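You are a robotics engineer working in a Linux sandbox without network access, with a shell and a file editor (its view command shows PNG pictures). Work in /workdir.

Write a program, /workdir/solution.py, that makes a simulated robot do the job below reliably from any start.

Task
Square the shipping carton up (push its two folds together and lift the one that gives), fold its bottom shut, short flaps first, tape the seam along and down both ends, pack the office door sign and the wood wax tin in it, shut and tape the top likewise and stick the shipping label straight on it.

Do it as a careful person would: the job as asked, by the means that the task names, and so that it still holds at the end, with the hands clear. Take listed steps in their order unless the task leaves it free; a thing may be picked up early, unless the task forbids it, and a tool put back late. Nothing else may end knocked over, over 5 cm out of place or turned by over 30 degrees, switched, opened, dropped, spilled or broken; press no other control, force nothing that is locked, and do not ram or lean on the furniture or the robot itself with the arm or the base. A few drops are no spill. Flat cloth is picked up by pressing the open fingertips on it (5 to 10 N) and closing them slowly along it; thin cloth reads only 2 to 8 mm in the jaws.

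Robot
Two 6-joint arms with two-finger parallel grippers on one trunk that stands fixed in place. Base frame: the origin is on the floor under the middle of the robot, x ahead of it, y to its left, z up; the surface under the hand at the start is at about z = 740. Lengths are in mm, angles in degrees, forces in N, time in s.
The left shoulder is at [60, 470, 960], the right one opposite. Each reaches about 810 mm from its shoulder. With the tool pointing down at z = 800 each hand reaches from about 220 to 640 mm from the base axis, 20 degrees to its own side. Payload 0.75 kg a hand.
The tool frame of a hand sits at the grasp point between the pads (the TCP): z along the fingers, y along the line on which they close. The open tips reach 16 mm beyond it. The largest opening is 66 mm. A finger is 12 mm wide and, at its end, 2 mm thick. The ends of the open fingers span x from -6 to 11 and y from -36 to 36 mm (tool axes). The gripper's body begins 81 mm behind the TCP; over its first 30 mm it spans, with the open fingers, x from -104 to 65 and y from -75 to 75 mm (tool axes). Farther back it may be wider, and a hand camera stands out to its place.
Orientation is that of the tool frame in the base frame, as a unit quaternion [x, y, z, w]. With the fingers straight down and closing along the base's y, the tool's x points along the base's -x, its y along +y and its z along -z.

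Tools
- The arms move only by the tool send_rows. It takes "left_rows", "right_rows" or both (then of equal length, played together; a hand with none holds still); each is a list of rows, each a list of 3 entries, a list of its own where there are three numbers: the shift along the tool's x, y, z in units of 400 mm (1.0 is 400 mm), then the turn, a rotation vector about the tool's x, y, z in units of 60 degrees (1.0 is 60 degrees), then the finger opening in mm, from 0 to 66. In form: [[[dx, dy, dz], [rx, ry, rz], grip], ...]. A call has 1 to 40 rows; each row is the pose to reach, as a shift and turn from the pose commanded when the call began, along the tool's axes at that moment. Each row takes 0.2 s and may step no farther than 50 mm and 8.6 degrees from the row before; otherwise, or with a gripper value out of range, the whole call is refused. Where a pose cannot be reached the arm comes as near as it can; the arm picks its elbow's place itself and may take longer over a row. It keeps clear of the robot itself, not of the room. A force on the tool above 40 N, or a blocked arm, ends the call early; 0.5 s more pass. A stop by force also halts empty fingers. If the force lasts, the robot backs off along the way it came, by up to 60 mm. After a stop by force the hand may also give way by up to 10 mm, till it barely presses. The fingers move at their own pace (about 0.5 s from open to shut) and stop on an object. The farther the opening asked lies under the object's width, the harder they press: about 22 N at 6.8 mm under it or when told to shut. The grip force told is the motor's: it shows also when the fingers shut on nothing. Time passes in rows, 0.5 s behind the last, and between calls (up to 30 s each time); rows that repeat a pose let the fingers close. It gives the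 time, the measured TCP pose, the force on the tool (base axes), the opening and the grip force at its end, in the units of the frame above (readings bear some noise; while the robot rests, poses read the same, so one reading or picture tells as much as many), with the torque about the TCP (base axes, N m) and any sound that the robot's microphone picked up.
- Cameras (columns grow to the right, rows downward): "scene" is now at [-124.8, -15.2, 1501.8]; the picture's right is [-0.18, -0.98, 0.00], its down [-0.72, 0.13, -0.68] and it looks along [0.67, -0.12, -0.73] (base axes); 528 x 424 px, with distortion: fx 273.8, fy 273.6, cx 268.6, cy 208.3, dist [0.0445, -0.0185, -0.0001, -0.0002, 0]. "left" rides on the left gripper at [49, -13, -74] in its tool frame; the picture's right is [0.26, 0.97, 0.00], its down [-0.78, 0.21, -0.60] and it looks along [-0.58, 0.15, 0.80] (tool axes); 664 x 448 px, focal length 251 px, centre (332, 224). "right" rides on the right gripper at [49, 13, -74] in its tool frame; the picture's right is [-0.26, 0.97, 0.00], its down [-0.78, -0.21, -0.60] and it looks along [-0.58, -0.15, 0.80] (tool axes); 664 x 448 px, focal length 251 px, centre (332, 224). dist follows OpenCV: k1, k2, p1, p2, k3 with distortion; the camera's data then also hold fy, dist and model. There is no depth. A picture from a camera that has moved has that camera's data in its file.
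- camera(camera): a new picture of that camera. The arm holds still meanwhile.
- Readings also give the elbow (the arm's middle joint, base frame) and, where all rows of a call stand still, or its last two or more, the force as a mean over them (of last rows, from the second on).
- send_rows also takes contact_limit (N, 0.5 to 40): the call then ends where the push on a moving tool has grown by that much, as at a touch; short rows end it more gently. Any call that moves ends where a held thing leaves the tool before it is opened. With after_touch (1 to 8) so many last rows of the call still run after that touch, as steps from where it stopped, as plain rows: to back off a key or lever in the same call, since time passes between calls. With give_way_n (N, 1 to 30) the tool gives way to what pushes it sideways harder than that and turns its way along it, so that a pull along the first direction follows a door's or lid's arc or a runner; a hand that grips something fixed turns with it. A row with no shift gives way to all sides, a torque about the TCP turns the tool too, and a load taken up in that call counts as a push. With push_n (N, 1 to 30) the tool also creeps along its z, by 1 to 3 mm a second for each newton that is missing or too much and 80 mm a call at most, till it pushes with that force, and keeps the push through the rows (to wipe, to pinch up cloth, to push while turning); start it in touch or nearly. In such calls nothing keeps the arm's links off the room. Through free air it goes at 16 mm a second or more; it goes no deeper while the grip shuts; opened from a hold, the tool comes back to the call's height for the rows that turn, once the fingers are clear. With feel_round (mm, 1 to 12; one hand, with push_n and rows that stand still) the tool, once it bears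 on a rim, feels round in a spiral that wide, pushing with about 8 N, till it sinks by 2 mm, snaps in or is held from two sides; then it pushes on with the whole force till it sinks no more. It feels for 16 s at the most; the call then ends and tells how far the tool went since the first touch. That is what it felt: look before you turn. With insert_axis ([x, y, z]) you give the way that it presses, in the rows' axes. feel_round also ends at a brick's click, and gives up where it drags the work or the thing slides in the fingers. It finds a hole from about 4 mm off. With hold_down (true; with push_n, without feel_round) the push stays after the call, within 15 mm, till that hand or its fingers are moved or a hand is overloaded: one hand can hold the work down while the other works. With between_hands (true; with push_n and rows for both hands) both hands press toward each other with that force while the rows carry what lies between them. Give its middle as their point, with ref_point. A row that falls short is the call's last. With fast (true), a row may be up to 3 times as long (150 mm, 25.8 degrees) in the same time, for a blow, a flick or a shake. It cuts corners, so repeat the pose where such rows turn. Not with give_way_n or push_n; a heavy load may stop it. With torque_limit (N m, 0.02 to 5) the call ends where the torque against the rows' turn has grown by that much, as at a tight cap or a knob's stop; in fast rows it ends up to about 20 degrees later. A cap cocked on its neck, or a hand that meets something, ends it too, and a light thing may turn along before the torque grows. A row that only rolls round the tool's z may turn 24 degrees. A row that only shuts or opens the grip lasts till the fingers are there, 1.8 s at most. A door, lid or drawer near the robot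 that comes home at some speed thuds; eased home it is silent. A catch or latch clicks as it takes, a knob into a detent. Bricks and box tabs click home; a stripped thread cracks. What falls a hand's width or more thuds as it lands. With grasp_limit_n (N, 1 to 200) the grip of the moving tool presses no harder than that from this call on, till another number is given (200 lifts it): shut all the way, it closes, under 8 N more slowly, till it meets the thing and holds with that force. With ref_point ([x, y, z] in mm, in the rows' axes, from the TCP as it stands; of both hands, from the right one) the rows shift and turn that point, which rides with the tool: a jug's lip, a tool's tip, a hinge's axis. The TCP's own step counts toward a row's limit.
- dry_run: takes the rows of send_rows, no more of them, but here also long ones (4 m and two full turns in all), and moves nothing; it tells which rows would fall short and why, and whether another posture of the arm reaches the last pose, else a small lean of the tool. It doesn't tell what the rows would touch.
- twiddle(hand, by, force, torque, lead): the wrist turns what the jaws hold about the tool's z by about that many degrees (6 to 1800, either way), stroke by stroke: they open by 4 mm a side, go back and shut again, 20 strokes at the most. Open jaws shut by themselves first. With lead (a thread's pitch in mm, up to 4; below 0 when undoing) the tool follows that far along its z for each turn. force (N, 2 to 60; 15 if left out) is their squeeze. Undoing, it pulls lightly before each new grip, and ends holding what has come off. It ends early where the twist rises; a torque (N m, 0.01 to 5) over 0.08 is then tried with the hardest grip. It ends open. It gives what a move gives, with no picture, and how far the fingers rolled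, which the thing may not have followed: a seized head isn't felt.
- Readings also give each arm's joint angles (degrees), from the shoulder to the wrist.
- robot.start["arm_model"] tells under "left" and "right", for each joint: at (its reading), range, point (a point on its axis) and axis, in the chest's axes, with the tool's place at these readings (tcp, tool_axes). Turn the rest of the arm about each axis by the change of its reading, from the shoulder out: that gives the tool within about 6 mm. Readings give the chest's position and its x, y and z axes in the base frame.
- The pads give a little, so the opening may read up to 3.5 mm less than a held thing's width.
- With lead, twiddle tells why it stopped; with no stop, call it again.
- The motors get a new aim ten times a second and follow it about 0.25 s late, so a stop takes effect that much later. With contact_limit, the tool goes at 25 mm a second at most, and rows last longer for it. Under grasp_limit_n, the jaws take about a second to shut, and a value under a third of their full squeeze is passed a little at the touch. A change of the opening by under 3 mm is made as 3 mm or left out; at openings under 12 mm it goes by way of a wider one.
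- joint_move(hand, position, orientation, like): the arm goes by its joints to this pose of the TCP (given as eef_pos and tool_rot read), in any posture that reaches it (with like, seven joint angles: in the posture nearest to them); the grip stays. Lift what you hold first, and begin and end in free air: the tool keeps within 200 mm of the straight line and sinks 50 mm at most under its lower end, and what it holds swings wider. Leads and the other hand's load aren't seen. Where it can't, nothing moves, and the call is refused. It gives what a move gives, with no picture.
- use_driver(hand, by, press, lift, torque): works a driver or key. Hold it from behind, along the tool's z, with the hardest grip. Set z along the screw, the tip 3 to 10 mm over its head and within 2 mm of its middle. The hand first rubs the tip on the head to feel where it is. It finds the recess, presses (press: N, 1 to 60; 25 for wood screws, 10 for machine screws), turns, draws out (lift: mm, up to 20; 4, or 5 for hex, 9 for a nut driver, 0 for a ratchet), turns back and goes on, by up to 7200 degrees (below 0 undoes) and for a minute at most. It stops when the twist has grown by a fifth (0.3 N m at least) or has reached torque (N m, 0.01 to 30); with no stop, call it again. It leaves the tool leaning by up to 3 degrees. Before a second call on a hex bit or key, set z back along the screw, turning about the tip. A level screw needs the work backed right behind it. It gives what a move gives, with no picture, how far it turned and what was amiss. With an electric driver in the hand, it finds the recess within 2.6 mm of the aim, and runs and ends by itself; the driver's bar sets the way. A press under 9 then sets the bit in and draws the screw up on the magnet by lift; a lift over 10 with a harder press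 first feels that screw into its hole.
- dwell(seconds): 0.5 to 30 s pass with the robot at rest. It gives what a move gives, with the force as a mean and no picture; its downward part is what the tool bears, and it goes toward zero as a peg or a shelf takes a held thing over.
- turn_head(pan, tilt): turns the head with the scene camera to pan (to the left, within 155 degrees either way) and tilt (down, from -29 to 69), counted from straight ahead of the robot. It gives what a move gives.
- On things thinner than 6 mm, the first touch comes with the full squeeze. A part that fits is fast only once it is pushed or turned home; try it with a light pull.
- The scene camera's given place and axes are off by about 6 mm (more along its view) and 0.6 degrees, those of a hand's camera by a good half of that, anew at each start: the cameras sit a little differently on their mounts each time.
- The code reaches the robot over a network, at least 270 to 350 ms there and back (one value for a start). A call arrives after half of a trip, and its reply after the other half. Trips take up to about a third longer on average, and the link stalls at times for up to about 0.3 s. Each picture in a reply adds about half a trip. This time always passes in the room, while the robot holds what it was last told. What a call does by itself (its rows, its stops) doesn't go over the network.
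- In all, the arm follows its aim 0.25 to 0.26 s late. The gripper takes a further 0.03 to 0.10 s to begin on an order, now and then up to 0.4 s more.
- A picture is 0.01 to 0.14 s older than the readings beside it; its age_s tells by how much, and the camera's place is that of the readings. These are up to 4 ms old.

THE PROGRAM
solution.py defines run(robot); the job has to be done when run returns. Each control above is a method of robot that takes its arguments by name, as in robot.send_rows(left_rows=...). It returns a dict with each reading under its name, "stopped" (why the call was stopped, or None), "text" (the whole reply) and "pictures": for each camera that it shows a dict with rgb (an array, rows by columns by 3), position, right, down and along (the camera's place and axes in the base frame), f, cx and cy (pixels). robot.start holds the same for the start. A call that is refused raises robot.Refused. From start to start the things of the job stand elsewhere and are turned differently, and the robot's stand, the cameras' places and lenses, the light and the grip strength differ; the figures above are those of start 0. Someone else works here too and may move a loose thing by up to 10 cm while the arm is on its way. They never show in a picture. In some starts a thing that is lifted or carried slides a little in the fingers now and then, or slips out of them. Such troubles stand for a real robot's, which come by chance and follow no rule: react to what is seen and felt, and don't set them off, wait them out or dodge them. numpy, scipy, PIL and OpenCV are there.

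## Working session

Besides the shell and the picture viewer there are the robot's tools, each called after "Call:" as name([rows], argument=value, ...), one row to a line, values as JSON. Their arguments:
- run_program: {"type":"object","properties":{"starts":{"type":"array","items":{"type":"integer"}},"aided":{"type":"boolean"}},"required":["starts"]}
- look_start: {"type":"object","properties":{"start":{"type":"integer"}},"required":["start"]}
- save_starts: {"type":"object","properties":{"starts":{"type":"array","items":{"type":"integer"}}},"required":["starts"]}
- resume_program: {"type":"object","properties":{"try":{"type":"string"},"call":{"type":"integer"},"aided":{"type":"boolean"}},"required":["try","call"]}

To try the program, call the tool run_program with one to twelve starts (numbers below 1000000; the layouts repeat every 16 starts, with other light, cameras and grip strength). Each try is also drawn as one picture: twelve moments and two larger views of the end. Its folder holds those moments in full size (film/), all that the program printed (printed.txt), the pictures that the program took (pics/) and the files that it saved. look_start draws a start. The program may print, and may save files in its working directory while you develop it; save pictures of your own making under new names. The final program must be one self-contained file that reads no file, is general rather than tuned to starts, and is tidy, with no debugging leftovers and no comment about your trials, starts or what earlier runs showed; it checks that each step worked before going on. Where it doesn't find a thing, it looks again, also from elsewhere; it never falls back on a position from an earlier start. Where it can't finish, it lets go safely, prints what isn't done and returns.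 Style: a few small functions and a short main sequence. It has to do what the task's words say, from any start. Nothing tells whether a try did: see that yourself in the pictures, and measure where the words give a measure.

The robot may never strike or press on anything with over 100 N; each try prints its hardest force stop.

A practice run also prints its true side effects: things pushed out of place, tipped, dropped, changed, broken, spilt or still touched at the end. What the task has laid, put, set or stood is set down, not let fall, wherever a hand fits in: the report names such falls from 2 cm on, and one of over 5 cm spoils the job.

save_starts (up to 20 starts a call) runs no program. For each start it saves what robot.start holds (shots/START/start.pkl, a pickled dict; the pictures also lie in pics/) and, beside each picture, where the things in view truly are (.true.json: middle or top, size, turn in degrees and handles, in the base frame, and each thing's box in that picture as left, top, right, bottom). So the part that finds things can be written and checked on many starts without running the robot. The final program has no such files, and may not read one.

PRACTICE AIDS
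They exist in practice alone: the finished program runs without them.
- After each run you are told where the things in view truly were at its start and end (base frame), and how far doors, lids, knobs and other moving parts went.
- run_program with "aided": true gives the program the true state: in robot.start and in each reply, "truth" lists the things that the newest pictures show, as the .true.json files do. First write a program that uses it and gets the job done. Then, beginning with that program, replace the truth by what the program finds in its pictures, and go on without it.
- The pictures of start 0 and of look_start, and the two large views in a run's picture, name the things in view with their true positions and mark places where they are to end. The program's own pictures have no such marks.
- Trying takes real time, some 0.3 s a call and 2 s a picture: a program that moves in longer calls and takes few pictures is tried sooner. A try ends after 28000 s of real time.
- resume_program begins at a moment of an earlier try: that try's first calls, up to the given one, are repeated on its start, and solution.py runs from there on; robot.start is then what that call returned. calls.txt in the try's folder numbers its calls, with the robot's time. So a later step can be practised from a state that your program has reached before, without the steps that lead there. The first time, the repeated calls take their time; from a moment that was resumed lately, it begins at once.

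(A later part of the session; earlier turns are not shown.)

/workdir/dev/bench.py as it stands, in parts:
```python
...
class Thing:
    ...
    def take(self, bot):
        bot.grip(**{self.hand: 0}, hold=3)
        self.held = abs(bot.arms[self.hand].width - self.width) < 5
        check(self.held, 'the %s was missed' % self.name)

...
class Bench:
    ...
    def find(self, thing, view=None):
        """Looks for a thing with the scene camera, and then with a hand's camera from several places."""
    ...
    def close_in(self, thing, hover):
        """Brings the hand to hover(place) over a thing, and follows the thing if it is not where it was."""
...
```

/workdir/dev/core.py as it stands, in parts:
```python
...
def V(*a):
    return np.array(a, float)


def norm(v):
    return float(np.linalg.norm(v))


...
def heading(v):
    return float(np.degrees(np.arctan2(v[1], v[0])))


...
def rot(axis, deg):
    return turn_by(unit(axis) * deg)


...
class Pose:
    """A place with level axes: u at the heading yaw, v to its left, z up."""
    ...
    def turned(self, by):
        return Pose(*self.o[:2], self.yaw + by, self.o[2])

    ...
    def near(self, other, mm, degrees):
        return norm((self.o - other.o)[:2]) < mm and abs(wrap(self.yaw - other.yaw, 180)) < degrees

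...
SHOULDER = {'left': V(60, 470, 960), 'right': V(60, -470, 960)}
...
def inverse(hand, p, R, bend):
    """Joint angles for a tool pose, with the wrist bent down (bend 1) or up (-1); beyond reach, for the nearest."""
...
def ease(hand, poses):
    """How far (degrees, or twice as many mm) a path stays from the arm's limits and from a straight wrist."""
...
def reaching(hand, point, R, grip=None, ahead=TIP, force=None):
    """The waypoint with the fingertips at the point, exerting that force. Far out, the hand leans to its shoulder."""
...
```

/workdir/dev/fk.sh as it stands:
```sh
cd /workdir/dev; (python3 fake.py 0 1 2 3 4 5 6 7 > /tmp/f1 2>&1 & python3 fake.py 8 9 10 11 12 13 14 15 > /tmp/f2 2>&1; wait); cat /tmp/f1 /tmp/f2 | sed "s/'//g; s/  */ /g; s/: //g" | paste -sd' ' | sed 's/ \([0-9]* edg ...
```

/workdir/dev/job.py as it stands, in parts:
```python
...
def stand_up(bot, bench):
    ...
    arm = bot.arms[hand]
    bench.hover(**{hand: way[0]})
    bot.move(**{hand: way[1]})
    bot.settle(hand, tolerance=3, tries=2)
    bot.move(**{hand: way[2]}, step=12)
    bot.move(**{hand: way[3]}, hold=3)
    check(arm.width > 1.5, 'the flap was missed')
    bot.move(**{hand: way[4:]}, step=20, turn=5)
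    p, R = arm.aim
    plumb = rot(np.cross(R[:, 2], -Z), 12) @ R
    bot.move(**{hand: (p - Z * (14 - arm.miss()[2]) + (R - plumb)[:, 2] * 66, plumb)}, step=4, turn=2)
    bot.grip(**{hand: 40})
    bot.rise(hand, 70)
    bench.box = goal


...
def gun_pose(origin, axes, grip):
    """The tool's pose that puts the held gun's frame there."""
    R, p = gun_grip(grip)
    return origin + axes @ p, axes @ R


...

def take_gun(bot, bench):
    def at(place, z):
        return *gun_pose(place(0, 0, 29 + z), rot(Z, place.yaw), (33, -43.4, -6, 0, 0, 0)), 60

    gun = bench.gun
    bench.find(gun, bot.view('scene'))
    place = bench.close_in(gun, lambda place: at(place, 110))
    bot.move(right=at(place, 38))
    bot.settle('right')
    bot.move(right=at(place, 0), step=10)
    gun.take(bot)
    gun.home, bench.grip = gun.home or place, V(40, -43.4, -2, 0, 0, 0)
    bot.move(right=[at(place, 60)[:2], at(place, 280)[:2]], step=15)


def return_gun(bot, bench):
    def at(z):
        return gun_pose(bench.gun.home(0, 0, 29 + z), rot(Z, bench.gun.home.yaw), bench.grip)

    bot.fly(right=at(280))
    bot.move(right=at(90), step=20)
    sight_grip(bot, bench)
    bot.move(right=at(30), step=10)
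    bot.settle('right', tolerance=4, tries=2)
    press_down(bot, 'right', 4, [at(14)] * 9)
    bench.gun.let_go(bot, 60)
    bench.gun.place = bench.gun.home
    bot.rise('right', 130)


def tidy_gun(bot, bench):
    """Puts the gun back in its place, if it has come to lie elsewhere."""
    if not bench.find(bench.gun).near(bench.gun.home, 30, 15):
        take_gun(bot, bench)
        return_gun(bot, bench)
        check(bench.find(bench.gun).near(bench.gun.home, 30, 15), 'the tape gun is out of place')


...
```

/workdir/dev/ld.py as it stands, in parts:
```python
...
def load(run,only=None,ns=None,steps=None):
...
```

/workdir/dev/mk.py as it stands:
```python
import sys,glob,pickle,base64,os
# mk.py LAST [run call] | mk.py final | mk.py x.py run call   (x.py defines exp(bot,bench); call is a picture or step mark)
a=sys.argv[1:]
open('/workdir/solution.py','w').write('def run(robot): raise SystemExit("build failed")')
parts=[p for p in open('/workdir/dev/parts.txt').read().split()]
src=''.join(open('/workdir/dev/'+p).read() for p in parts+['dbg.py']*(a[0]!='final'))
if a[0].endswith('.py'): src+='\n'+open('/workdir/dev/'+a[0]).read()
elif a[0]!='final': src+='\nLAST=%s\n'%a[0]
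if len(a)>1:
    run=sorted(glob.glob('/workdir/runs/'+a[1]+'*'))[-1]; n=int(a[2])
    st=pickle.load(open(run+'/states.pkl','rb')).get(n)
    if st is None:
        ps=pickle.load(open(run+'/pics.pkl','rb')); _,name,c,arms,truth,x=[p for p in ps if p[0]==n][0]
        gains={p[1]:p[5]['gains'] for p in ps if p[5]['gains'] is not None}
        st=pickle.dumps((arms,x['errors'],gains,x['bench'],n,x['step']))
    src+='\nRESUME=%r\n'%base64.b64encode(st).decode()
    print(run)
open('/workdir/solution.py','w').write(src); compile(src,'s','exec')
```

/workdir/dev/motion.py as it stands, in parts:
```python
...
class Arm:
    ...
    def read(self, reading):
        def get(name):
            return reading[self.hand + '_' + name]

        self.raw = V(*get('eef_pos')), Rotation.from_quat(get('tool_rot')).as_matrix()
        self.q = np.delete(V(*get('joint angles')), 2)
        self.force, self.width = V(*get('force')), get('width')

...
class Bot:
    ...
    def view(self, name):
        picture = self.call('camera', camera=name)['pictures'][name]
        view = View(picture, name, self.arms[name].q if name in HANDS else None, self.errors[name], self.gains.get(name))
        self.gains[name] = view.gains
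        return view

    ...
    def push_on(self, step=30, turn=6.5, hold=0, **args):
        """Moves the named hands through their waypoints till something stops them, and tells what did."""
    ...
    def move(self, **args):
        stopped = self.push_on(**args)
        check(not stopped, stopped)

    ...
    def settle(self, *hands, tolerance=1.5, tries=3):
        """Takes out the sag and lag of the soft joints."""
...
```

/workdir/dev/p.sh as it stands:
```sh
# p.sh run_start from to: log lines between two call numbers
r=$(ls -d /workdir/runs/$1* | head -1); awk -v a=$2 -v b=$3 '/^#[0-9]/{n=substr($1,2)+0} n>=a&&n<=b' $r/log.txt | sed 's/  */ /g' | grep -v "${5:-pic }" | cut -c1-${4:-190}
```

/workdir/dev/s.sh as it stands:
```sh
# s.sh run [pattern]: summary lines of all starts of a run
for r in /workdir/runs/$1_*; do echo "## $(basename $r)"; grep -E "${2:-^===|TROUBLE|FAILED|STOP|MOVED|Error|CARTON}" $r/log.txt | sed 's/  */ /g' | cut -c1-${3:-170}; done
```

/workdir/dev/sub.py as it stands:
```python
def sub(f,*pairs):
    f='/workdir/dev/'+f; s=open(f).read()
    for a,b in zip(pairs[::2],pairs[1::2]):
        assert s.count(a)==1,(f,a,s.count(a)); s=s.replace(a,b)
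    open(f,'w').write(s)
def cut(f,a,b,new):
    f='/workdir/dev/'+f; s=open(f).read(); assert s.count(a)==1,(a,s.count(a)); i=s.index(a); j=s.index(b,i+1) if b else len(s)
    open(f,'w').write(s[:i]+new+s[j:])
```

```bash
cd /workdir/dev; cat > a.py <<'E'
import json
exec(''.join(open(p).read() for p in open('parts.txt').read().split()))
L=json.load(open('layouts.json'))
for i in range(16):
    g=Pose(*L[i][1][2]); off=g.yaw-heading(g(-43)-SHOULDER['right'])
    s='%2d r%.0f off%+.0f '%(i,norm((g(-43)-SHOULDER['right'])[:2]),off)
    for pitch in (5,15,33,50):
        s+=' | p%d'%pitch
        for z in (0,110,280):
            q=inverse('right',*gun_pose(g(0,0,29+z),rot(Z,g.yaw),(pitch,-43.4,-6,0,0,0)),1); s+=' %4.0f/%2.0f'%(q[3],q[4])
    print(s)
E
python3 a.py; sh p.sh 079_start8 229 275 200 | cut -c1-200 | tail -32
```

```text
 0 r343 off+13  | p5    3/28    2/48    1/81 | p15   19/14    8/36    5/70 | p33  140/19   48/17   16/50 | p50  152/49  127/26   39/34
 1 r360 off+20  | p5    4/30    3/50    2/82 | p15   22/18   11/38    7/71 | p33  119/19   51/22   21/53 | p50  139/46  111/30   47/40
 2 r362 off+23  | p5    4/31    3/50    2/82 | p15   23/19   12/39    8/72 | p33  112/20   51/24   23/54 | p50  133/45  105/32   49/42
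 3 r404 off+29  | p5    4/36    3/54    3/84 | p15   20/25   13/43    9/74 | p33   89/21   48/29   25/56 | p50  121/41   95/34   51/45
 4 r395 off+22  | p5    4/35    3/53    2/83 | p15   19/22   11/41    7/72 | p33  104/18   47/24   22/53 | p50  134/41  106/29   48/39
 5 r380 off+18  | p5    3/33    2/51    2/82 | p15   18/19    9/39    6/71 | p33  119/17   47/20   19/51 | p50  143/43  115/27   45/36
 6 r474 off+47  | p5    5/48    4/63    4/93 | p15   19/40   15/55   12/83 | p33   55/35   41/46   30/69 | p50   84/44   70/48   52/62
 7 r384 off+32  | p5    5/34    4/53    3/83 | p15   23/24   14/42   10/74 | p33   91/23   50/30   27/58 | p50  118/43   92/37   52/49
 8 r422 off-7  | p5   -1/36   -1/54   -0/84 | p15   -4/21   -2/40   -1/71 | p33 -157/ 9  -15/13   -5/47 | p50 -171/38 -160/16  -14/23
 9 r374 off+10  | p5    2/31    2/50    1/82 | p15   13/17    6/37    4/70 | p33  141/15   40/15   13/49 | p50  157/45  134/23   35/29
10 r458 off+25  | p5    3/43    3/59    2/89 | p15   15/31   10/47    8/76 | p33   76/19   41/29   22/55 | p50  122/35   94/29   48/41
11 r380 off+30  | p5    5/34    4/52    3/83 | p15   24/23   14/42    9/73 | p33   94/22   50/29   27/57 | p50  120/43   94/36   52/48
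12 r341 off+19  | p5    4/28    3/49    2/81 | p15   24/16   11/37    7/71 | p33  127/21   52/21   21/53 | p50  142/48  113/30   46/40
13 r459 off+14  | p5    2/42    2/58    1/88 | p15   10/28    7/45    5/74 | p33   91/11   32/21   14/50 | p50  146/33  116/20   38/30
14 r381 off+30  | p5    5/34    4/52    3/83 | p15   23/23   13/42    9/73 | p33   94/22   50/29   26/57 | p50  121/43   94/36   52/48
15 r299 off+45  | p5    9/26    5/48    4/82 | p15   37/21   18/42   13/76 | p33   87/30   51/40   32/68 | p50   99/49   77/50   53/68
#243 572s shut_long_flaps L[440 -29 1039] e[1 4 -15] F[-3 5 -2] w0 R[272 -226 1048] e[0 -2 -6] F[-3 -2 -1] w0 Bbf=-8 Btf=1 C[405 -70 866] y139 t90 fbf=-7 ftf=1 lbf=86 lw=88 rbf=85
#245 575s shut_long_flaps L[445 -31 963] e[1 3 -14] F[-4 7 -2] w0 R[268 -225 974] e[2 -2 -2] F[1 -1 2] w0 Bbf=-8 Btf=1 C[405 -70 866] y139 t90 fbf=-7 ftf=1 lbf=86 lw=88 rbf=85
#246 576s shut_long_flaps L[445 -34 972] e[1 1 -5] F[-5 7 -2] w0 Bbf=-8 Btf=1 C[405 -70 866] y139 t90 fbf=-7 ftf=1 lbf=86 lw=88 rbf=85
#247 583s shut_long_flaps L[371 -93 931] e[22 8 9] F[3 2 6] w0 R[351 -151 933] e[-10 5 12] F[-6 -5 19] w0 Bbf=90 Btf=-6 C[396 -56 866] y147 t90 fbf=90 ftf=7 lbf=90 lw=92 rbf=90
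#248 586s shut_long_flaps L[328 -80 938] e[22 7 -2] F[5 -3 4] w44 Bbf=90 Btf=-8 C[398 -53 866] y147 t90 fbf=81 ftf=9 lbf=90 lw=92 rbf=90
#249 587s shut_long_flaps L[319 -84 937] e[13 3 -2] F[3 4 2] w44 Bbf=90 Btf=-8 C[398 -54 866] y147 t90 fbf=83 ftf=9 lbf=90 lw=92 rbf=90
#250 588s shut_long_flaps L[304 -90 938] e[-2 -3 -1] F[3 3 2] w44 Bbf=90 Btf=-8 C[398 -54 866] y147 t90 fbf=84 ftf=9 lbf=90 lw=92 rbf=90
#251 591s shut_long_flaps L[298 -91 931] e[-3 -14 33] F[3 2 15] w44 Bbf=90 Btf=-8 C[398 -53 866] y147 t90 fbf=90 ftf=9 lbf=90 lw=92 rbf=90
#252 593s shut_long_flaps R[410 -215 1038] e[-1 2 -15] F[-2 0 -1] w0 Bbf=90 Btf=-3 C[391 -59 868] y147 t91 fbf=90 ftf=4 lbf=90 lw=92 rbf=90
#253 597s shut_long_flaps R[230 -489 1069] e[0 1 -1] F[1 0 2] w0 Bbf=90 Btf=-3 C[391 -59 869] y147 t91 fbf=90 ftf=4 lbf=90 lw=92 rbf=90
 CARTON inverted 0.73 [354 -129 -33 91 90 90 90 90] err [6 -6 0] Bbf=90 Btf=-2 C[391 -59 869] y147 t91 fbf=90 ftf=4 lbf=90 lw=92 rbf=90
 SIGHT tape gun scene 0.78 [513 -458 -4] None
#256 604s close_in R[365 -481 953] e[-2 -1 -3] F[-1 1 1] w60 Bbf=90 Btf=-2 C[390 -59 869] y147 t91 fbf=90 ftf=4 lbf=90 lw=92 rbf=90
#257 609s close_in R[461 -470 866] e[-7 1 -7] F[-4 0 0] w60 Bbf=90 Btf=-2 C[390 -59 869] y147 t91 fbf=90 ftf=3 lbf=90 lw=92 rbf=90
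 SIGHT tape gun right 0.72 [510 -458 -4] err [ 2.8 -3.4 0. ]
 ! right hand out of reach, approached as far as the arm can: row 3 (row 3: the arm can't take that pose from this posture; short by 19.0 mm and 0.0 degrees)
#259 611s take_gun R[467 -470 820] e[1 2 0] F[0 1 1] w60 STOP ut of reach Bbf=90 Btf=-2 C[390 -59 869] y147 t91 fbf=90 ftf=3 lbf=90 lw=92 rbf=90
*** TROUBLE a pose is out of reach
#260 613s back_off L[289 -97 932] e[-13 -19 34] F[1 -1 16] w44 Bbf=90 Btf=-2 C[390 -59 869] y147 t91 fbf=90 ftf=3 lbf=90 lw=92 rbf=90
#261 616s back_off L[268 -81 1013] e[-19 -14 -17] F[0 0 -2] w44 Bbf=53 C[369 -24 866] y161 t90 fbf=53 ftf=1 lbf=89 lw=92 rbf=89
#262 617s back_off R[466 -470 818] e[0 2 -1] F[0 0 0] w60 Bbf=53 C[369 -24 866] y161 t90 fbf=53 ftf=1 lbf=89 lw=92 rbf=89
#263 621s back_off R[445 -471 1017] e[-5 0 -13] F[-1 0 -2] w60 Bbf=53 C[369 -24 866] y161 t90 fbf=53 ftf=1 lbf=89 lw=92 rbf=89
#265 628s withdraw L[255 144 1046] e[-1 -3 -9] F[1 -3 1] w44 R[351 -479 1037] e[2 1 -4] F[3 0 2] w60 Bbf=53 C[369 -24 866] y161 t90 fbf=53 ftf=1 lbf=89 lw=92 rbf=89
#266 634s withdraw L[242 381 1065] e[-1 -1 -2] F[1 -1 2] w44 R[250 -488 1064] e[1 0 -1] F[1 0 1] w60 Bbf=53 C[369 -24 866] y161 t90 lbf=89 rbf=89
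#267 635s withdraw L[240 429 1068] e[0 -1 -2] F[0 0 2] w44 R[230 -490 1068] e[0 0 -2] F[1 0 0] w60 Bbf=53 C[369 -24 866] y161 t90 lbf=89 rbf=89
 CARTON inverted 0.90 [351 -101 -19 91 52 90 54 90] err [7 -4 0] Bbf=53 C[369 -24 866] y161 t90 lbf=89 rbf=89
#269 642s swivel L[260 33 1054] e[2 3 -10] F[0 3 -2] w66 R[411 -273 1056] e[-2 -4 -9] F[-4 -2 -2] w66 Bbf=53 C[369 -24 866] y161 t90 fbf=53 ftf=1 lbf=89 lw=92 rbf=89
#270 644s swivel L[259 32 1054] e[1 3 -11] F[-2 3 -1] w66 R[442 -236 1055] e[-1 -4 -10] F[-4 -2 -2] w66 Bbf=53 C[369 -24 866] y161 t90 fbf=53 ftf=1 lbf=89 lw=92 rbf=89
#272 646s swivel L[265 19 925] e[0 2 -4] F[0 0 2] w66 R[438 -222 925] e[2 -3 -4] F[1 1 0] w66 Bbf=53 C[369 -24 866] y161 t90 fbf=53 ftf=1 lbf=89 lw=92 rbf=89
#273 647s swivel L[265 18 924] e[0 1 -5] F[-1 1 2] w66 R[435 -219 922] e[-1 0 -7] F[3 1 1] w66 Bbf=53 C[369 -24 866] y161 t90 fbf=53 ftf=1 lbf=89 lw=92 rbf=89
#274 648s swivel L[265 18 924] e[0 1 -5] F[-1 2 0] w66 R[433 -220 922] e[-3 -1 -7] F[1 0 -2] w66 Bbf=53 C[369 -24 866] y161 t90 fbf=53 ftf=1 lbf=89 lw=92 rbf=89
#275 652s swivel L[328 -32 921] e[-5 -1 -3] F[-4 6 0] w66 R[388 -253 925] e[-1 2 0] F[4 2 0] w66 Bbf=52 C[404 -79 866] y139 t90 fbf=53 lbf=88 lw=90 rbf=87
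```

```bash
cd /workdir/dev; cat > a.py <<'E'
from sub import sub,cut
cut('job.py',"def take_gun(bot, bench):","def return_gun",'''def take_gun(bot, bench):
    """Takes the gun by its handle. The hand's pitch, and the turn of the place to put it back, keep the wrist bent."""
    def at(place, z, pitch):
        return *gun_pose(place(0, 0, 29 + z), rot(Z, place.yaw), (pitch, -43.4, -6, 0, 0, 0)), 60

    def comfort(place, pitch):
        return min(ease('right', [at(place, z, pitch) for z in range(0, 160, 20)]), 7)

    gun = bench.gun
    bench.find(gun, bot.view('scene'))
    place = bench.close_in(gun, lambda place: at(place, 120, 33))
    pitch = max((33, 24, 16), key=lambda pitch: comfort(place, pitch))
    bot.move(right=at(place, 38, pitch))
    bot.settle('right')
    bot.move(right=at(place, 0, pitch), step=10)
    gun.take(bot)
    gun.home = gun.home or max((place.turned(by) for by in (0, 5, -5, 10, -10, 15, -15)), key=lambda home: comfort(home, 50))
    bench.grip = V(40, -43.4, -2, 0, 0, 0)
    bot.move(right=[at(place, 60, pitch)[:2], at(place, 280, 33)[:2]], step=15)


''')
sub('job.py',"""    if not bench.find(bench.gun).near(bench.gun.home, 30, 15):""","""    if not bench.find(bench.gun).near(bench.gun.home, 30, 12):""",
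"near(bench.gun.home, 30, 15), 'the tape","near(bench.gun.home, 30, 12), 'the tape",
"""    p, R = arm.aim
    p = p - R[:, 2] * 30
    bot.push_on(**{hand: [(p + Z * 10,), reaching(hand, V(*p[:2], max(p[2], 1030)), R, ahead=0)]}, step=15)""",
"""    p, R = arm.pose
    out = p - R[:, 2] * 30 + Z * 20
    bot.push_on(**{hand: [(p + Z * 10, R), (out,), reaching(hand, V(*out[:2], max(out[2], 1030)), R, ahead=0)]}, step=15)""")
import json
exec(''.join(open(p).read() for p in open('parts.txt').read().split()))
L=json.load(open('layouts.json'))
def at(place, z, pitch): return *gun_pose(place(0, 0, 29 + z), rot(Z, place.yaw), (pitch, -43.4, -6, 0, 0, 0)), 60
def comfort(place, pitch): return min(ease('right', [at(place, z, pitch) for z in range(0, 160, 20)]), 7)
for i in range(16):
    g=Pose(*L[i][1][2]); print(i,[round(comfort(g,p)) for p in (33,24,16)],[round(comfort(g.turned(b),50)) for b in (0, 5, -5, 10, -10, 15, -15)])
E
python3 a.py; sh fk.sh | cut -c1-250
```

```text
0 [4, 0, 5] [7, 7, 7, 7, 0, 7, -6]
1 [7, 4, 7] [7, 7, 7, 7, 7, 7, 3]
2 [7, 6, 7] [7, 7, 7, 7, 7, 7, 7]
3 [7, 7, 7] [7, 7, 7, 7, 7, 7, 7]
4 [7, 7, 7] [7, 7, 7, 7, 7, 7, 6]
5 [7, 3, 7] [7, 7, 7, 7, 7, 7, -1]
6 [7, 7, 7] [7, 7, 7, 7, 7, 7, 7]
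7 [7, 7, 7] [7, 7, 7, 7, 7, 7, 7]
8 [-5, -1, -1] [1, -6, 6, 3, 7, 7, 7]
9 [2, -1, 7] [7, 7, 5, 7, -5, 7, -1]
10 [7, 7, 7] [7, 7, 7, 7, 7, 7, 6]
11 [7, 7, 7] [7, 7, 7, 7, 7, 7, 7]
12 [7, 3, 7] [7, 7, 7, 7, 7, 7, 1]
13 [3, 7, 7] [7, 7, 5, 7, 0, 7, -7]
14 [7, 7, 7] [7, 7, 7, 7, 7, 7, 7]
15 [7, 7, 7] [7, 7, 7, 7, 7, 7, 7]
0 edge 236.0  1147s set_down:l=3(straight@757)
1 edge 244.0  1138s set_down:l=3(straight@757)
2 edge 226.0  1153s set_down:l=3(straight@757)
3 edge 274.0  1154s pick_up:l=4(q1+@761) set_down:l=3(straight@758)
4 edge 236.0  1140s set_down:l=3(straight@757)
5 edge 272.0  1154s set_down:l=3(straight@757)
6 edge 320.0  1156s pick_up:l=4(q1+@760) set_down:l=3(straight@757) bring:r=3(q4+@1095) spread_flaps:r=0(q4+@1096)
7 edge 234.0  1144s set_down:l=3(straight@757)
8 edge 288.0  1138s set_down:l=3(straight@757) take_gun:r=-1(straight@762) lay_tape:r=3(q5-@1045)
9 edge 226.0  1147s set_down:l=3(straight@757)
10 edge 298.0  1151s set_down:l=3(straight@758) spread_flaps:r=3(q4+@1096)
11 edge 230.0  1112s 
12 edge 232.0  1138s set_down:l=3(straight@758)
13 edge 328.0  1152s set_down:l=3(straight@757) bring:r=2(q4+@1095) spread_flaps:r=-2(q4+@1096) hold_aside:l=3(q1+@812)
14 edge 222.0  1148s set_down:l=3(straight@758)
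15 edge 224.0  1141s set_down:l=3(straight@757)
```

```bash
cd /workdir/dev; cat > a.py <<'E'
from sub import sub,cut
cut('job.py',"def take_gun(bot, bench):","def return_gun",'''def take_gun(bot, bench):
    """Takes the gun by its handle. The wrist can't follow a gun that points straight away, so the hand may go askew."""
    def at(place, z, pitch=33, twist=0):
        return *gun_pose(place(0, 0, 29 + z), rot(Z, place.yaw), (pitch, -43.4, -6, 0, twist, 0)), 60

    def comfort(place, *how):
        return min(ease('right', [at(place, z, *how) for z in range(0, 160, 20)]), 6)

    def best(merit):
        return max((0, 4, -4, 8, -8, 12, -12), key=merit)

    def over(place, z):
        return at(place, z, 33, best(lambda twist: comfort(place, 33, twist)))

    gun = bench.gun
    bench.find(gun, bot.view('scene'))
    place = bench.close_in(gun, lambda place: over(place, 110))
    bot.move(right=over(place, 38))
    bot.settle('right')
    bot.move(right=over(place, 0), step=10)
    gun.take(bot)
    gun.home = gun.home or place.turned(best(lambda turn: comfort(place.turned(turn), 50)))
    bench.grip = V(40, -43.4, -2, 0, 0, 0)
    bot.move(right=[over(place, 60)[:2], over(place, 280)[:2]], step=15)


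''')
import json
exec(''.join(open(p).read() for p in open('parts.txt').read().split()))
L=json.load(open('layouts.json'))
def at(place, z, pitch,twist=0): return *gun_pose(place(0, 0, 29 + z), rot(Z, place.yaw), (pitch, -43.4, -6, 0, twist, 0)), 60
def comfort(place, *h): return min(ease('right', [at(place, z, *h) for z in range(0, 160, 20)]), 17)
for i in (0,1,8,9,13):
    g=Pose(*L[i][1][2]); print(i,[round(comfort(g,33,t)) for t in (0, 4, -4, 8, -8, 12, -12)],[round(comfort(g.turned(b),50)) for b in (0, 4, -4, 8, -8, 12, -12)])
E
python3 a.py; sh fk.sh | cut -c1-250 | grep -E "^(0|8|9|13) "
```

```text
0 [4, 1, 7, -2, 10, -5, 12] [14, 17, 10, 17, 4, 17, -4]
1 [9, 6, 11, 3, 14, 0, 16] [17, 17, 16, 17, 12, 17, 8]
8 [-5, -2, -7, 1, -5, 4, -3] [1, -8, 5, 0, 9, 5, 13]
9 [2, -1, 5, -4, 7, -7, 10] [10, 14, 7, 17, -1, 17, -7]
13 [3, 0, 6, -2, 8, -5, 11] [10, 14, 6, 17, 2, 17, -2]
0 edge 236.0  1150s set_down:l=3(straight@757)
8 edge 288.0  1134s set_down:l=3(straight@757) take_gun:r=4(straight@792)
9 edge 226.0  1142s set_down:l=3(straight@757)
13 edge 328.0  1149s set_down:l=3(straight@757) bring:r=2(q4+@1095) spread_flaps:r=-2(q4+@1096) hold_aside:l=3(q1+@812)
```

```bash
cd /workdir; python3 dev/mk.py 99
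```

```text
(no output)
```

Call:
run_program(starts=[0,8,13,15], aided=true)

```text
start 0: the program ran to its end; ended at 1222 s after 495 calls; force stops 0; side effects: none; picture: runs/080_start0/film.png
truly, at the start (base frame, mm): office door sign middle [359.0, 60.0, 752.0], turned -93.0 degrees; shipping carton inside top [462.0, -139.0, 818.0], turned -120.0 degrees; wood wax tin middle [353.0, 209.0, 753.0], turned -148.0 degrees; shipping label middle [562.0, 62.0, 815.0], turned -76.0 degrees; shipping carton back bottom flap middle [349.0, -246.0, 751.0], turned to 0.0 degrees (shut 90.0, open 0.0); shipping carton back wall middle [425.0, -291.0, 751.0], turned to 178.0 degrees (shut 90.0, open 0.0); shipping carton front bottom flap middle [424.0, -117.0, 742.0], turned to 0.0 degrees (shut 90.0, open 0.0); shipping carton left bottom flap middle [445.0, -88.0, 748.0], turned to 0.0 degrees (shut 90.0, open 0.0); shipping carton back top flap middle [502.0, -336.0, 751.0], turned to 0.0 degrees (shut 90.0, open 0.0); shipping carton left wall middle [519.0, -131.0, 748.0], turned to 2.0 degrees (shut 90.0, open 0.0); label feeder middle [587.0, 68.0, 777.0], turned -76.0 degrees; shipping carton front top flap middle [578.0, -206.0, 742.0], turned to 0.0 degrees (shut 90.0, open 0.0); shipping carton left top flap middle [592.0, -174.0, 748.0], turned to 0.0 degrees (shut 90.0, open 0.0); red tape gun middle [443.0, -514.0, 769.0], turned 5.0 degrees; leaflet middle [779.0, -286.0, 873.0], turned -99.0 degrees
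truly, at the end (base frame, mm): shipping carton middle [301.0, -144.0, 793.0], turned 152.0 degrees; office door sign middle [363.0, -47.0, 759.0], turned -23.0 degrees; shipping carton inside top [337.0, -76.0, 748.0], turned 152.0 degrees; wood wax tin middle [330.0, -108.0, 757.0], turned -45.0 degrees; shipping label middle [562.0, 62.0, 815.0], turned -76.0 degrees; red tape gun middle [448.0, -517.0, 769.0], turned 7.0 degrees; shipping carton front top flap middle [299.0, -148.0, 881.0], turned to -7.2 degrees (shut 90.0, open 0.0)
truly, parts that move: shipping carton back bottom flap turns from 90 (shut) to 0 (open) degrees: 0 at the start, -19.8 to 90.3 on the way, 89.9 at the end; shipping carton back wall turns from 90 (shut) to 0 (open) degrees: 178 at the start, 45 to 178 on the way, 88.5 at the end; shipping carton front bottom flap turns from 90 (shut) to 0 (open) degrees: 0 at the start, -21.5 to 90.3 on the way, 89.9 at the end; shipping carton left bottom flap turns from 90 (shut) to 0 (open) degrees: 0 at the start, -0.8 to 138.5 on the way, 89.7 at the end; shipping carton back top flap turns from 90 (shut) to 0 (open) degrees: 0 at the start, -21.9 to 5.9 on the way, -6.6 at the end; shipping carton left wall turns from 90 (shut) to 0 (open) degrees: 2 at the start, 2 to 135 on the way, 91.5 at the end; shipping carton front top flap turns from 90 (shut) to 0 (open) degrees: 0 at the start, -19.8 to 6.5 on the way, -7.2 at the end; shipping carton left top flap turns from 90 (shut) to 0 (open) degrees: 0 at the start, -0.5 to 145.5 on the way, 87 at the end
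Trouble: the short flap has sprung back
Trouble: the short flap has sprung back
FAILED at fold the second short top flap
step 15 1222s

start 8: the program ran to its end; ended at 1455 s after 597 calls; force stops 0; side effects: none; picture: runs/080_start8/film.png
truly, at the start (base frame, mm): shipping carton middle [401.0, -87.0, 742.0], turned -72.0 degrees; office door sign middle [406.0, 142.0, 752.0], turned -7.0 degrees; shipping carton inside top [358.0, -101.0, 818.0], turned -72.0 degrees; wood wax tin middle [423.0, 258.0, 753.0], turned -49.0 degrees; shipping label middle [599.0, 179.0, 815.0], turned -117.0 degrees; shipping carton left bottom flap middle [309.0, -80.0, 748.0], turned to 0.0 degrees (shut 90.0, open 0.0); shipping carton front bottom flap middle [316.0, -115.0, 742.0], turned to 0.0 degrees (shut 90.0, open 0.0); shipping carton left wall middle [390.0, -54.0, 748.0], turned to 2.0 degrees (shut 90.0, open 0.0); shipping carton left top flap middle [470.0, -27.0, 748.0], turned to 0.0 degrees (shut 90.0, open 0.0); shipping carton back bottom flap middle [363.0, -257.0, 751.0], turned to 0.0 degrees (shut 90.0, open 0.0); shipping carton front top flap middle [485.0, -59.0, 742.0], turned to 0.0 degrees (shut 90.0, open 0.0); shipping carton back wall middle [448.0, -229.0, 751.0], turned to 178.0 degrees (shut 90.0, open 0.0); label feeder middle [622.0, 167.0, 777.0], turned -117.0 degrees; shipping carton back top flap middle [532.0, -202.0, 751.0], turned to 0.0 degrees (shut 90.0, open 0.0)
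truly, at the end (base frame, mm): shipping carton middle [326.0, -151.0, 792.0], turned -161.0 degrees; shipping label middle [283.0, -54.0, 845.0], turned -72.0 degrees; shipping carton back top flap middle [293.0, -40.0, 843.0], turned to 90.2 degrees (shut 90.0, open 0.0); shipping carton left top flap middle [373.0, -52.0, 838.0], turned to 91.9 degrees (shut 90.0, open 0.0); shipping carton front top flap middle [313.0, -115.0, 843.0], turned to 90.4 degrees (shut 90.0, open 0.0); shipping carton right top flap middle [234.0, -103.0, 837.0], turned to 93.6 degrees (shut 90.0, open 0.0); shipping carton back wall middle [281.0, -4.0, 792.0], turned to 88.0 degrees (shut 90.0, open 0.0); shipping carton left wall middle [409.0, -41.0, 792.0], turned to 92.0 degrees (shut 90.0, open 0.0); shipping carton right wall middle [198.0, -114.0, 792.0], turned to 92.0 degrees (shut 90.0, open 0.0); red tape gun middle [510.0, -458.0, 769.0], turned -12.0 degrees
truly, parts that move: shipping carton left bottom flap turns from 90 (shut) to 0 (open) degrees: 0 at the start, -0.7 to 148.8 on the way, 89.7 at the end; shipping carton front bottom flap turns from 90 (shut) to 0 (open) degrees: 0 at the start, -20.5 to 90.3 on the way, 90 at the end; shipping carton left wall turns from 90 (shut) to 0 (open) degrees: 2 at the start, 2 to 135 on the way, 92 at the end; shipping carton left top flap turns from 90 (shut) to 0 (open) degrees: 0 at the start, -0.3 to 152.3 on the way, 91.9 at the end; shipping carton back bottom flap turns from 90 (shut) to 0 (open) degrees: 0 at the start, -20.1 to 90.3 on the way, 90 at the end; shipping carton front top flap turns from 90 (shut) to 0 (open) degrees: 0 at the start, -20.1 to 90.5 on the way, 90.4 at the end; shipping carton back wall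 turns from 90 (shut) to 0 (open) degrees: 178 at the start, 45 to 178 on the way, 88 at the end; shipping carton back top flap turns from 90 (shut) to 0 (open) degrees: 0 at the start, -22.7 to 90.4 on the way, 90.2 at the end
Trouble: the short flap does not go down
step 19 1454s

start 13: the program ran to its end; ended at 717 s after 283 calls; force stops 0; side effects: order box right is still touched; picture: runs/080_start13/film.png
truly, at the start (base frame, mm): shipping carton middle [469.0, -147.0, 742.0], turned -75.0 degrees; office door sign middle [474.0, 88.0, 752.0], turned 19.0 degrees; shipping carton inside top [426.0, -158.0, 818.0], turned -75.0 degrees; wood wax tin middle [444.0, 184.0, 753.0], turned 113.0 degrees; shipping label middle [640.0, 133.0, 815.0], turned -108.0 degrees; shipping carton left bottom flap middle [378.0, -135.0, 748.0], turned to 0.0 degrees (shut 90.0, open 0.0); shipping carton front bottom flap middle [383.0, -170.0, 742.0], turned to 0.0 degrees (shut 90.0, open 0.0); shipping carton left wall middle [460.0, -113.0, 748.0], turned to 2.0 degrees (shut 90.0, open 0.0); shipping carton back bottom flap middle [421.0, -315.0, 751.0], turned to 0.0 degrees (shut 90.0, open 0.0); shipping carton left top flap middle [542.0, -92.0, 748.0], turned to 0.0 degrees (shut 90.0, open 0.0); shipping carton front top flap middle [555.0, -125.0, 742.0], turned to 0.0 degrees (shut 90.0, open 0.0); shipping carton back wall middle [507.0, -292.0, 751.0], turned to 178.0 degrees (shut 90.0, open 0.0); shipping carton back top flap middle [593.0, -270.0, 751.0], turned to 0.0 degrees (shut 90.0, open 0.0)
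truly, at the end (base frame, mm): shipping carton middle [351.0, -149.0, 877.0], turned 139.0 degrees; office door sign middle [557.0, 331.0, 752.0], turned 0.0 degrees; shipping carton inside top [292.0, -209.0, 907.0], turned 139.0 degrees; wood wax tin middle [398.0, 329.0, 753.0], turned 150.0 degrees; shipping label middle [640.0, 133.0, 815.0], turned -108.0 degrees; shipping carton back bottom flap middle [256.0, -246.0, 928.0], turned to 51.1 degrees (shut 90.0, open 0.0); shipping carton left bottom flap middle [346.0, -257.0, 925.0], turned to 89.5 degrees (shut 90.0, open 0.0); shipping carton back wall middle [258.0, -269.0, 851.0], turned to 89.3 degrees (shut 90.0, open 0.0); shipping carton left wall middle [388.0, -281.0, 888.0], turned to 90.7 degrees (shut 90.0, open 0.0); shipping carton front bottom flap middle [319.0, -161.0, 957.0], turned to 22.8 degrees (shut 90.0, open 0.0); shipping carton right bottom flap middle [237.0, -162.0, 896.0], turned to 86.4 degrees (shut 90.0, open 0.0); shipping carton back top flap middle [283.0, -269.0, 766.0], turned to 0.9 degrees (shut 90.0, open 0.0); shipping carton left top flap middle [411.0, -281.0, 806.0], turned to -0.1 degrees (shut 90.0, open 0.0); shipping carton right wall middle [222.0, -138.0, 841.0], turned to 90.7 degrees (shut 90.0, open 0.0)
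truly, parts that move: shipping carton left bottom flap turns from 90 (shut) to 0 (open) degrees: 0 at the start, -0.1 to 149.4 on the way, 89.5 at the end; shipping carton front bottom flap turns from 90 (shut) to 0 (open) degrees: 0 at the start, -20.4 to 45.3 on the way, 22.8 at the end; shipping carton left wall turns from 90 (shut) to 0 (open) degrees: 2 at the start, 2 to 135 on the way, 90.7 at the end; shipping carton back bottom flap turns from 90 (shut) to 0 (open) degrees: 0 at the start, -19.5 to 90.3 on the way, 51.1 at the end; shipping carton left top flap turns from 90 (shut) to 0 (open) degrees: 0 at the start, -0.2 to 0 on the way, -0.1 at the end; shipping carton front top flap turns from 90 (shut) to 0 (open) degrees: 0 at the start, -8.8 to 11.3 on the way, -0.9 at the end; shipping carton back wall turns from 90 (shut) to 0 (open) degrees: 178 at the start, 45 to 178 on the way, 89.3 at the end; shipping carton back top flap turns from 90 (shut) to 0 (open) degrees: 0 at the start, -2.3 to 8.2 on the way, 0.9 at the end
Trouble: the door sign was missed
Trouble: the carton is not as it should be
Trouble: the long flaps are not shut
FAILED at shut and tape the bottom
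step 8 717s

start 15: the program ran to its end; ended at 1282 s after 536 calls; force stops 0; side effects: none; picture: runs/080_start15/film.png
truly, at the start (base frame, mm): shipping carton middle [342.0, -142.0, 742.0], turned -80.0 degrees; office door sign middle [339.0, 63.0, 752.0], turned -7.0 degrees; shipping carton inside top [299.0, -150.0, 818.0], turned -80.0 degrees; wood wax tin middle [290.0, 171.0, 753.0], turned -168.0 degrees; shipping label middle [505.0, 130.0, 815.0], turned -102.0 degrees; shipping carton left wall middle [336.0, -108.0, 748.0], turned to 2.0 degrees (shut 90.0, open 0.0); shipping carton front top flap middle [430.0, -127.0, 742.0], turned to 0.0 degrees (shut 90.0, open 0.0); shipping carton left top flap middle [420.0, -93.0, 748.0], turned to 0.0 degrees (shut 90.0, open 0.0); shipping carton back wall middle [368.0, -290.0, 751.0], turned to 178.0 degrees (shut 90.0, open 0.0); shipping carton back top flap middle [456.0, -275.0, 751.0], turned to 0.0 degrees (shut 90.0, open 0.0); shipping carton front bottom flap middle [255.0, -158.0, 742.0], turned to 0.0 degrees (shut 90.0, open 0.0); shipping carton left bottom flap middle [253.0, -122.0, 748.0], turned to 0.0 degrees (shut 90.0, open 0.0); shipping carton back bottom flap middle [281.0, -305.0, 751.0], turned to 0.0 degrees (shut 90.0, open 0.0); label feeder middle [531.0, 125.0, 777.0], turned -102.0 degrees; leaflet middle [730.0, -264.0, 873.0], turned -83.0 degrees
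truly, at the end (base frame, mm): shipping carton middle [268.0, -138.0, 793.0], turned 147.0 degrees; shipping label middle [311.0, -37.0, 845.0], turned -123.0 degrees; shipping carton back top flap middle [332.0, -42.0, 843.0], turned to 90.2 degrees (shut 90.0, open 0.0); shipping carton right top flap middle [248.0, -35.0, 839.0], turned to 90.0 degrees (shut 90.0, open 0.0); shipping carton front top flap middle [288.0, -106.0, 843.0], turned to 90.3 degrees (shut 90.0, open 0.0); shipping carton left top flap middle [373.0, -114.0, 838.0], turned to 92.1 degrees (shut 90.0, open 0.0); shipping carton back wall middle [353.0, -10.0, 792.0], turned to 89.2 degrees (shut 90.0, open 0.0); shipping carton right wall middle [216.0, -13.0, 793.0], turned to 90.8 degrees (shut 90.0, open 0.0); red tape gun middle [380.0, -592.0, 769.0], turned 20.0 degrees; shipping carton left wall middle [404.0, -135.0, 793.0], turned to 90.8 degrees (shut 90.0, open 0.0); label feeder middle [531.0, 125.0, 777.0], turned -102.0 degrees
truly, parts that move: shipping carton left wall turns from 90 (shut) to 0 (open) degrees: 2 at the start, 2 to 135 on the way, 90.8 at the end; shipping carton front top flap turns from 90 (shut) to 0 (open) degrees: 0 at the start, -19.1 to 90.6 on the way, 90.3 at the end; shipping carton left top flap turns from 90 (shut) to 0 (open) degrees: 0 at the start, 0 to 152.3 on the way, 92.1 at the end; shipping carton back wall turns from 90 (shut) to 0 (open) degrees: 178 at the start, 45 to 178 on the way, 89.2 at the end; shipping carton back top flap turns from 90 (shut) to 0 (open) degrees: 0 at the start, -22.3 to 90.6 on the way, 90.2 at the end; shipping carton front bottom flap turns from 90 (shut) to 0 (open) degrees: 0 at the start, -20.4 to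 90.3 on the way, 89.9 at the end; shipping carton left bottom flap turns from 90 (shut) to 0 (open) degrees: 0 at the start, -0.9 to 147.2 on the way, 89.7 at the end; shipping carton back bottom flap turns from 90 (shut) to 0 (open) degrees: 0 at the start, -20 to 90.3 on the way, 90 at the end
step 19 1281s
```

```bash
cd /workdir; sh dev/s.sh 080 '===|TROUBLE|STOP|MOVED|TAPED|HOLDS|depth' 150
```

```text
## 080_start0
=== 0 calibrate the arms and cameras #0 0s
=== 1 find the things #45 106s
=== 2 make room #47 109s
=== 3 open the carton #85 170s
=== 4 square it up #170 362s
=== 5 spread its long bottom flaps #185 406s
=== 6 fold the first short bottom flap #194 430s
 depth 39.67648499043901
=== 7 fold the second short bottom flap #213 488s
 depth 45.63897845728252
=== 8 shut and tape the bottom #231 546s
 TAPED 0.0 [0 0 1 1 1 -20 -21 -19 -3 -3 0 0 1 0 1 1 -1 0 1 0 0] mid [99 99 99 99 99 99]
 TAPED 1.0 [30 30 31 30 30 30 31 30 31 30 30 30 30 30 35 28 26 24 25 23 13] mid [-1 -1 -1 -1 -2 0]
=== 9 put the tape gun back #317 768s
=== 10 turn the carton over #318 768s
 TAPED 1.0 [30 31 31 30 30 30 30 30 30 30 30 30 30 30 36 27 26 25 25 22 12] mid [-1 -1 -1 -1 -2 0]
 TAPED 0.06666666666666667 [-4 1 2 1 1 -1 0 0 1 1 1 1 0 -7 15 -5 -5 0 0 4 1] mid [99 99 99 99 -15 99]
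=== 11 spread its long top flaps #347 848s
=== 12 pack the door sign #355 869s
 HOLDS door sign True ['0.388', '0.000']
=== 13 pack the wax tin #379 917s
 HOLDS wax tin True ['0.375', '0.065']
=== 14 fold the first short top flap #399 960s
 MOVED office door sign [359 -52 759] [373 -60 759] 0
 MOVED wood wax tin [289 -45 757] [328 -114 757] 0
 MOVED office door sign [373 -60 759] [367 -39 759] 0
 MOVED wood wax tin [328 -114 757] [328 -97 757] 0
 depth 45.01392745185876
=== 15 fold the second short top flap #427 1042s
 depth 52.56760023589152
*** TROUBLE the short flap has sprung back
 MOVED office door sign [359 -37 759] [367 -53 759] 0
 MOVED wood wax tin [321 -96 757] [330 -112 757] 0
 MOVED office door sign [367 -53 759] [382 -38 759] 0
 MOVED wood wax tin [330 -112 757] [355 -102 757] 0
 MOVED office door sign [382 -38 759] [371 -45 763] 2
 MOVED wood wax tin [355 -102 757] [337 -107 758] 2
 depth 58.62157053147246
*** TROUBLE the short flap has sprung back
=== end 15 #495 1222s
## 080_start13
=== 0 calibrate the arms and cameras #0 0s
=== 1 find the things #44 105s
=== 2 make room #46 108s
*** TROUBLE the door sign was missed
=== 3 open the carton #100 195s
=== 4 square it up #150 315s
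=== 5 spread its long bottom flaps #165 358s
=== 6 fold the first short bottom flap #174 384s
 depth 51.62899679446457
=== 7 fold the second short bottom flap #193 442s
 depth 49.786115679475415
=== 8 shut and tape the bottom #211 502s
 TAPED 0.0 [-1 0 0 1 1 6 -32 -24 -28 -1 2 1 1 1 1 1 0 0 0 0 0] mid [99 99 99 99 99 99]
*** TROUBLE the carton is not as it should be
 TAPED 0.0 [1 0 -1 0 -2 1 2 -15 -12 -1 1 -1 -1 -1 -6 2 0 0 1 0 0] mid [99 99 99 99 99 99]
*** TROUBLE the long flaps are not shut
=== end 8 #283 717s
## 080_start15
=== 0 calibrate the arms and cameras #0 0s
=== 1 find the things #37 78s
=== 2 make room #39 81s
=== 3 open the carton #76 138s
=== 4 square it up #122 250s
=== 5 spread its long bottom flaps #137 292s
=== 6 fold the first short bottom flap #146 316s
 depth 42.549255826168746
=== 7 fold the second short bottom flap #165 374s
 depth 44.02143977004516
=== 8 shut and tape the bottom #183 431s
 TAPED 0.0 [-1 0 -1 0 0 4 -12 -16 -30 -6 0 -1 0 0 -1 0 -1 -1 -2 -1 -1] mid [99 99 99 99 99 99]
 TAPED 1.0 [30 30 29 29 30 29 30 29 29 30 29 29 29 30 32 16 14 13 12 11 7] mid [-1 -1 -1 -2 -3 1]
=== 9 put the tape gun back #270 648s
=== 10 turn the carton over #271 648s
 TAPED 1.0 [30 30 30 30 29 30 29 29 30 30 30 29 30 29 30 17 14 11 10 10 7] mid [-1 -1 -1 -2 -2 0]
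 TAPED 0.0 [2 1 0 1 1 0 -1 0 0 1 -2 -1 1 -10 10 -2 -3 -2 -2 3 2] mid [99 99 99 99 99 99]
=== 11 spread its long top flaps #300 725s
=== 12 pack the door sign #308 746s
 HOLDS door sign True ['0.333', '0.000']
=== 13 pack the wax tin #332 793s
 HOLDS wax tin True ['0.358', '0.065']
=== 14 fold the first short top flap #352 834s
 MOVED wood wax tin [300 -58 757] [329 -121 757] 0
 depth 50.65965564310261
=== 15 fold the second short top flap #380 916s
 depth 51.24227884232971
=== 16 shut and tape the top #398 973s
 MOVED office door sign [368 -70 759] [377 -109 760] 0
 MOVED wood wax tin [328 -124 757] [331 -158 757] 0
 TAPED 0.1111111111111111 [-1 0 -1 0 0 6 9 13 12 -2 0 0 0 0 2 0 0 1 5 11 12] mid [99 99 -1 99 99 99]
 TAPED 1.0 [29 29 29 29 28 29 28 28 28 28 28 27 27 27 31 16 13 11 11 11 11] mid [-1 -1 -1 -1 -2 4]
=== 17 put the tape gun back again #482 1184s
=== 18 stick the label on #483 1184s
=== end 19 #536 1281s
## 080_start8
=== 0 calibrate the arms and cameras #0 0s
=== 1 find the things #42 97s
=== 2 make room #44 100s
=== 3 open the carton #82 156s
=== 4 square it up #155 323s
=== 5 spread its long bottom flaps #170 366s
=== 6 fold the first short bottom flap #179 391s
 depth 48.739782796540794
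=== 7 fold the second short bottom flap #198 449s
 depth 44.522156426815286
=== 8 shut and tape the bottom #216 506s
 TAPED 0.0 [-1 0 1 0 0 -13 -29 -29 -9 -2 0 0 0 0 0 1 -1 0 0 0 -1] mid [99 99 99 99 99 99]
 MOVED red tape gun [507 -455 769] [509 -463 769] 0
 TAPED 1.0 [27 30 30 30 30 30 30 30 30 29 30 29 29 30 32 26 28 26 26 23 12] mid [1 -1 -1 -1 -3 1]
=== 9 put the tape gun back #301 722s
=== 10 turn the carton over #302 722s
 TAPED 1.0 [27 30 30 30 30 30 30 29 30 29 30 30 30 29 32 25 27 26 25 22 12] mid [1 -1 -1 -1 -4 1]
 TAPED 0.0 [6 -1 0 -1 -2 -3 -1 0 -1 -1 0 -2 0 -5 7 -1 -1 -1 0 2 1] mid [99 99 99 99 99 99]
=== 11 spread its long top flaps #331 801s
=== 12 pack the door sign #339 825s
 HOLDS door sign True ['0.366', '0.000']
=== 13 pack the wax tin #361 871s
 HOLDS wax tin True ['0.372', '0.061']
=== 14 fold the first short top flap #384 916s
 MOVED office door sign [382 -33 759] [383 -57 760] 0
 MOVED wood wax tin [310 -24 757] [336 -112 757] 0
 depth 49.98268240095706
=== 15 fold the second short top flap #412 998s
 depth 22.958186809126687
*** TROUBLE the short flap does not go down
 depth 54.80973166580645
=== 16 shut and tape the top #451 1120s
 MOVED office door sign [362 -52 759] [383 -106 759] 0
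 MOVED wood wax tin [319 -110 757] [334 -157 756] 0
 MOVED office door sign [383 -106 759] [384 -91 759] 0
 MOVED wood wax tin [334 -157 756] [338 -146 757] 0
 TAPED 0.05555555555555555 [1 0 0 1 0 5 9 15 7 0 0 0 -1 -1 1 0 1 2 6 17 23] mid [99 99 10 99 99 99]
 TAPED 1.0 [29 32 31 32 32 31 32 32 31 31 31 31 31 31 33 26 26 23 23 24 23] mid [1 0 -1 -1 -1 0]
=== 17 put the tape gun back again #534 1329s
=== 18 stick the label on #535 1329s
 MOVED office door sign [378 -77 759] [380 -108 759] 0
 MOVED wood wax tin [340 -137 757] [336 -164 757] 0
=== end 19 #597 1454s
```

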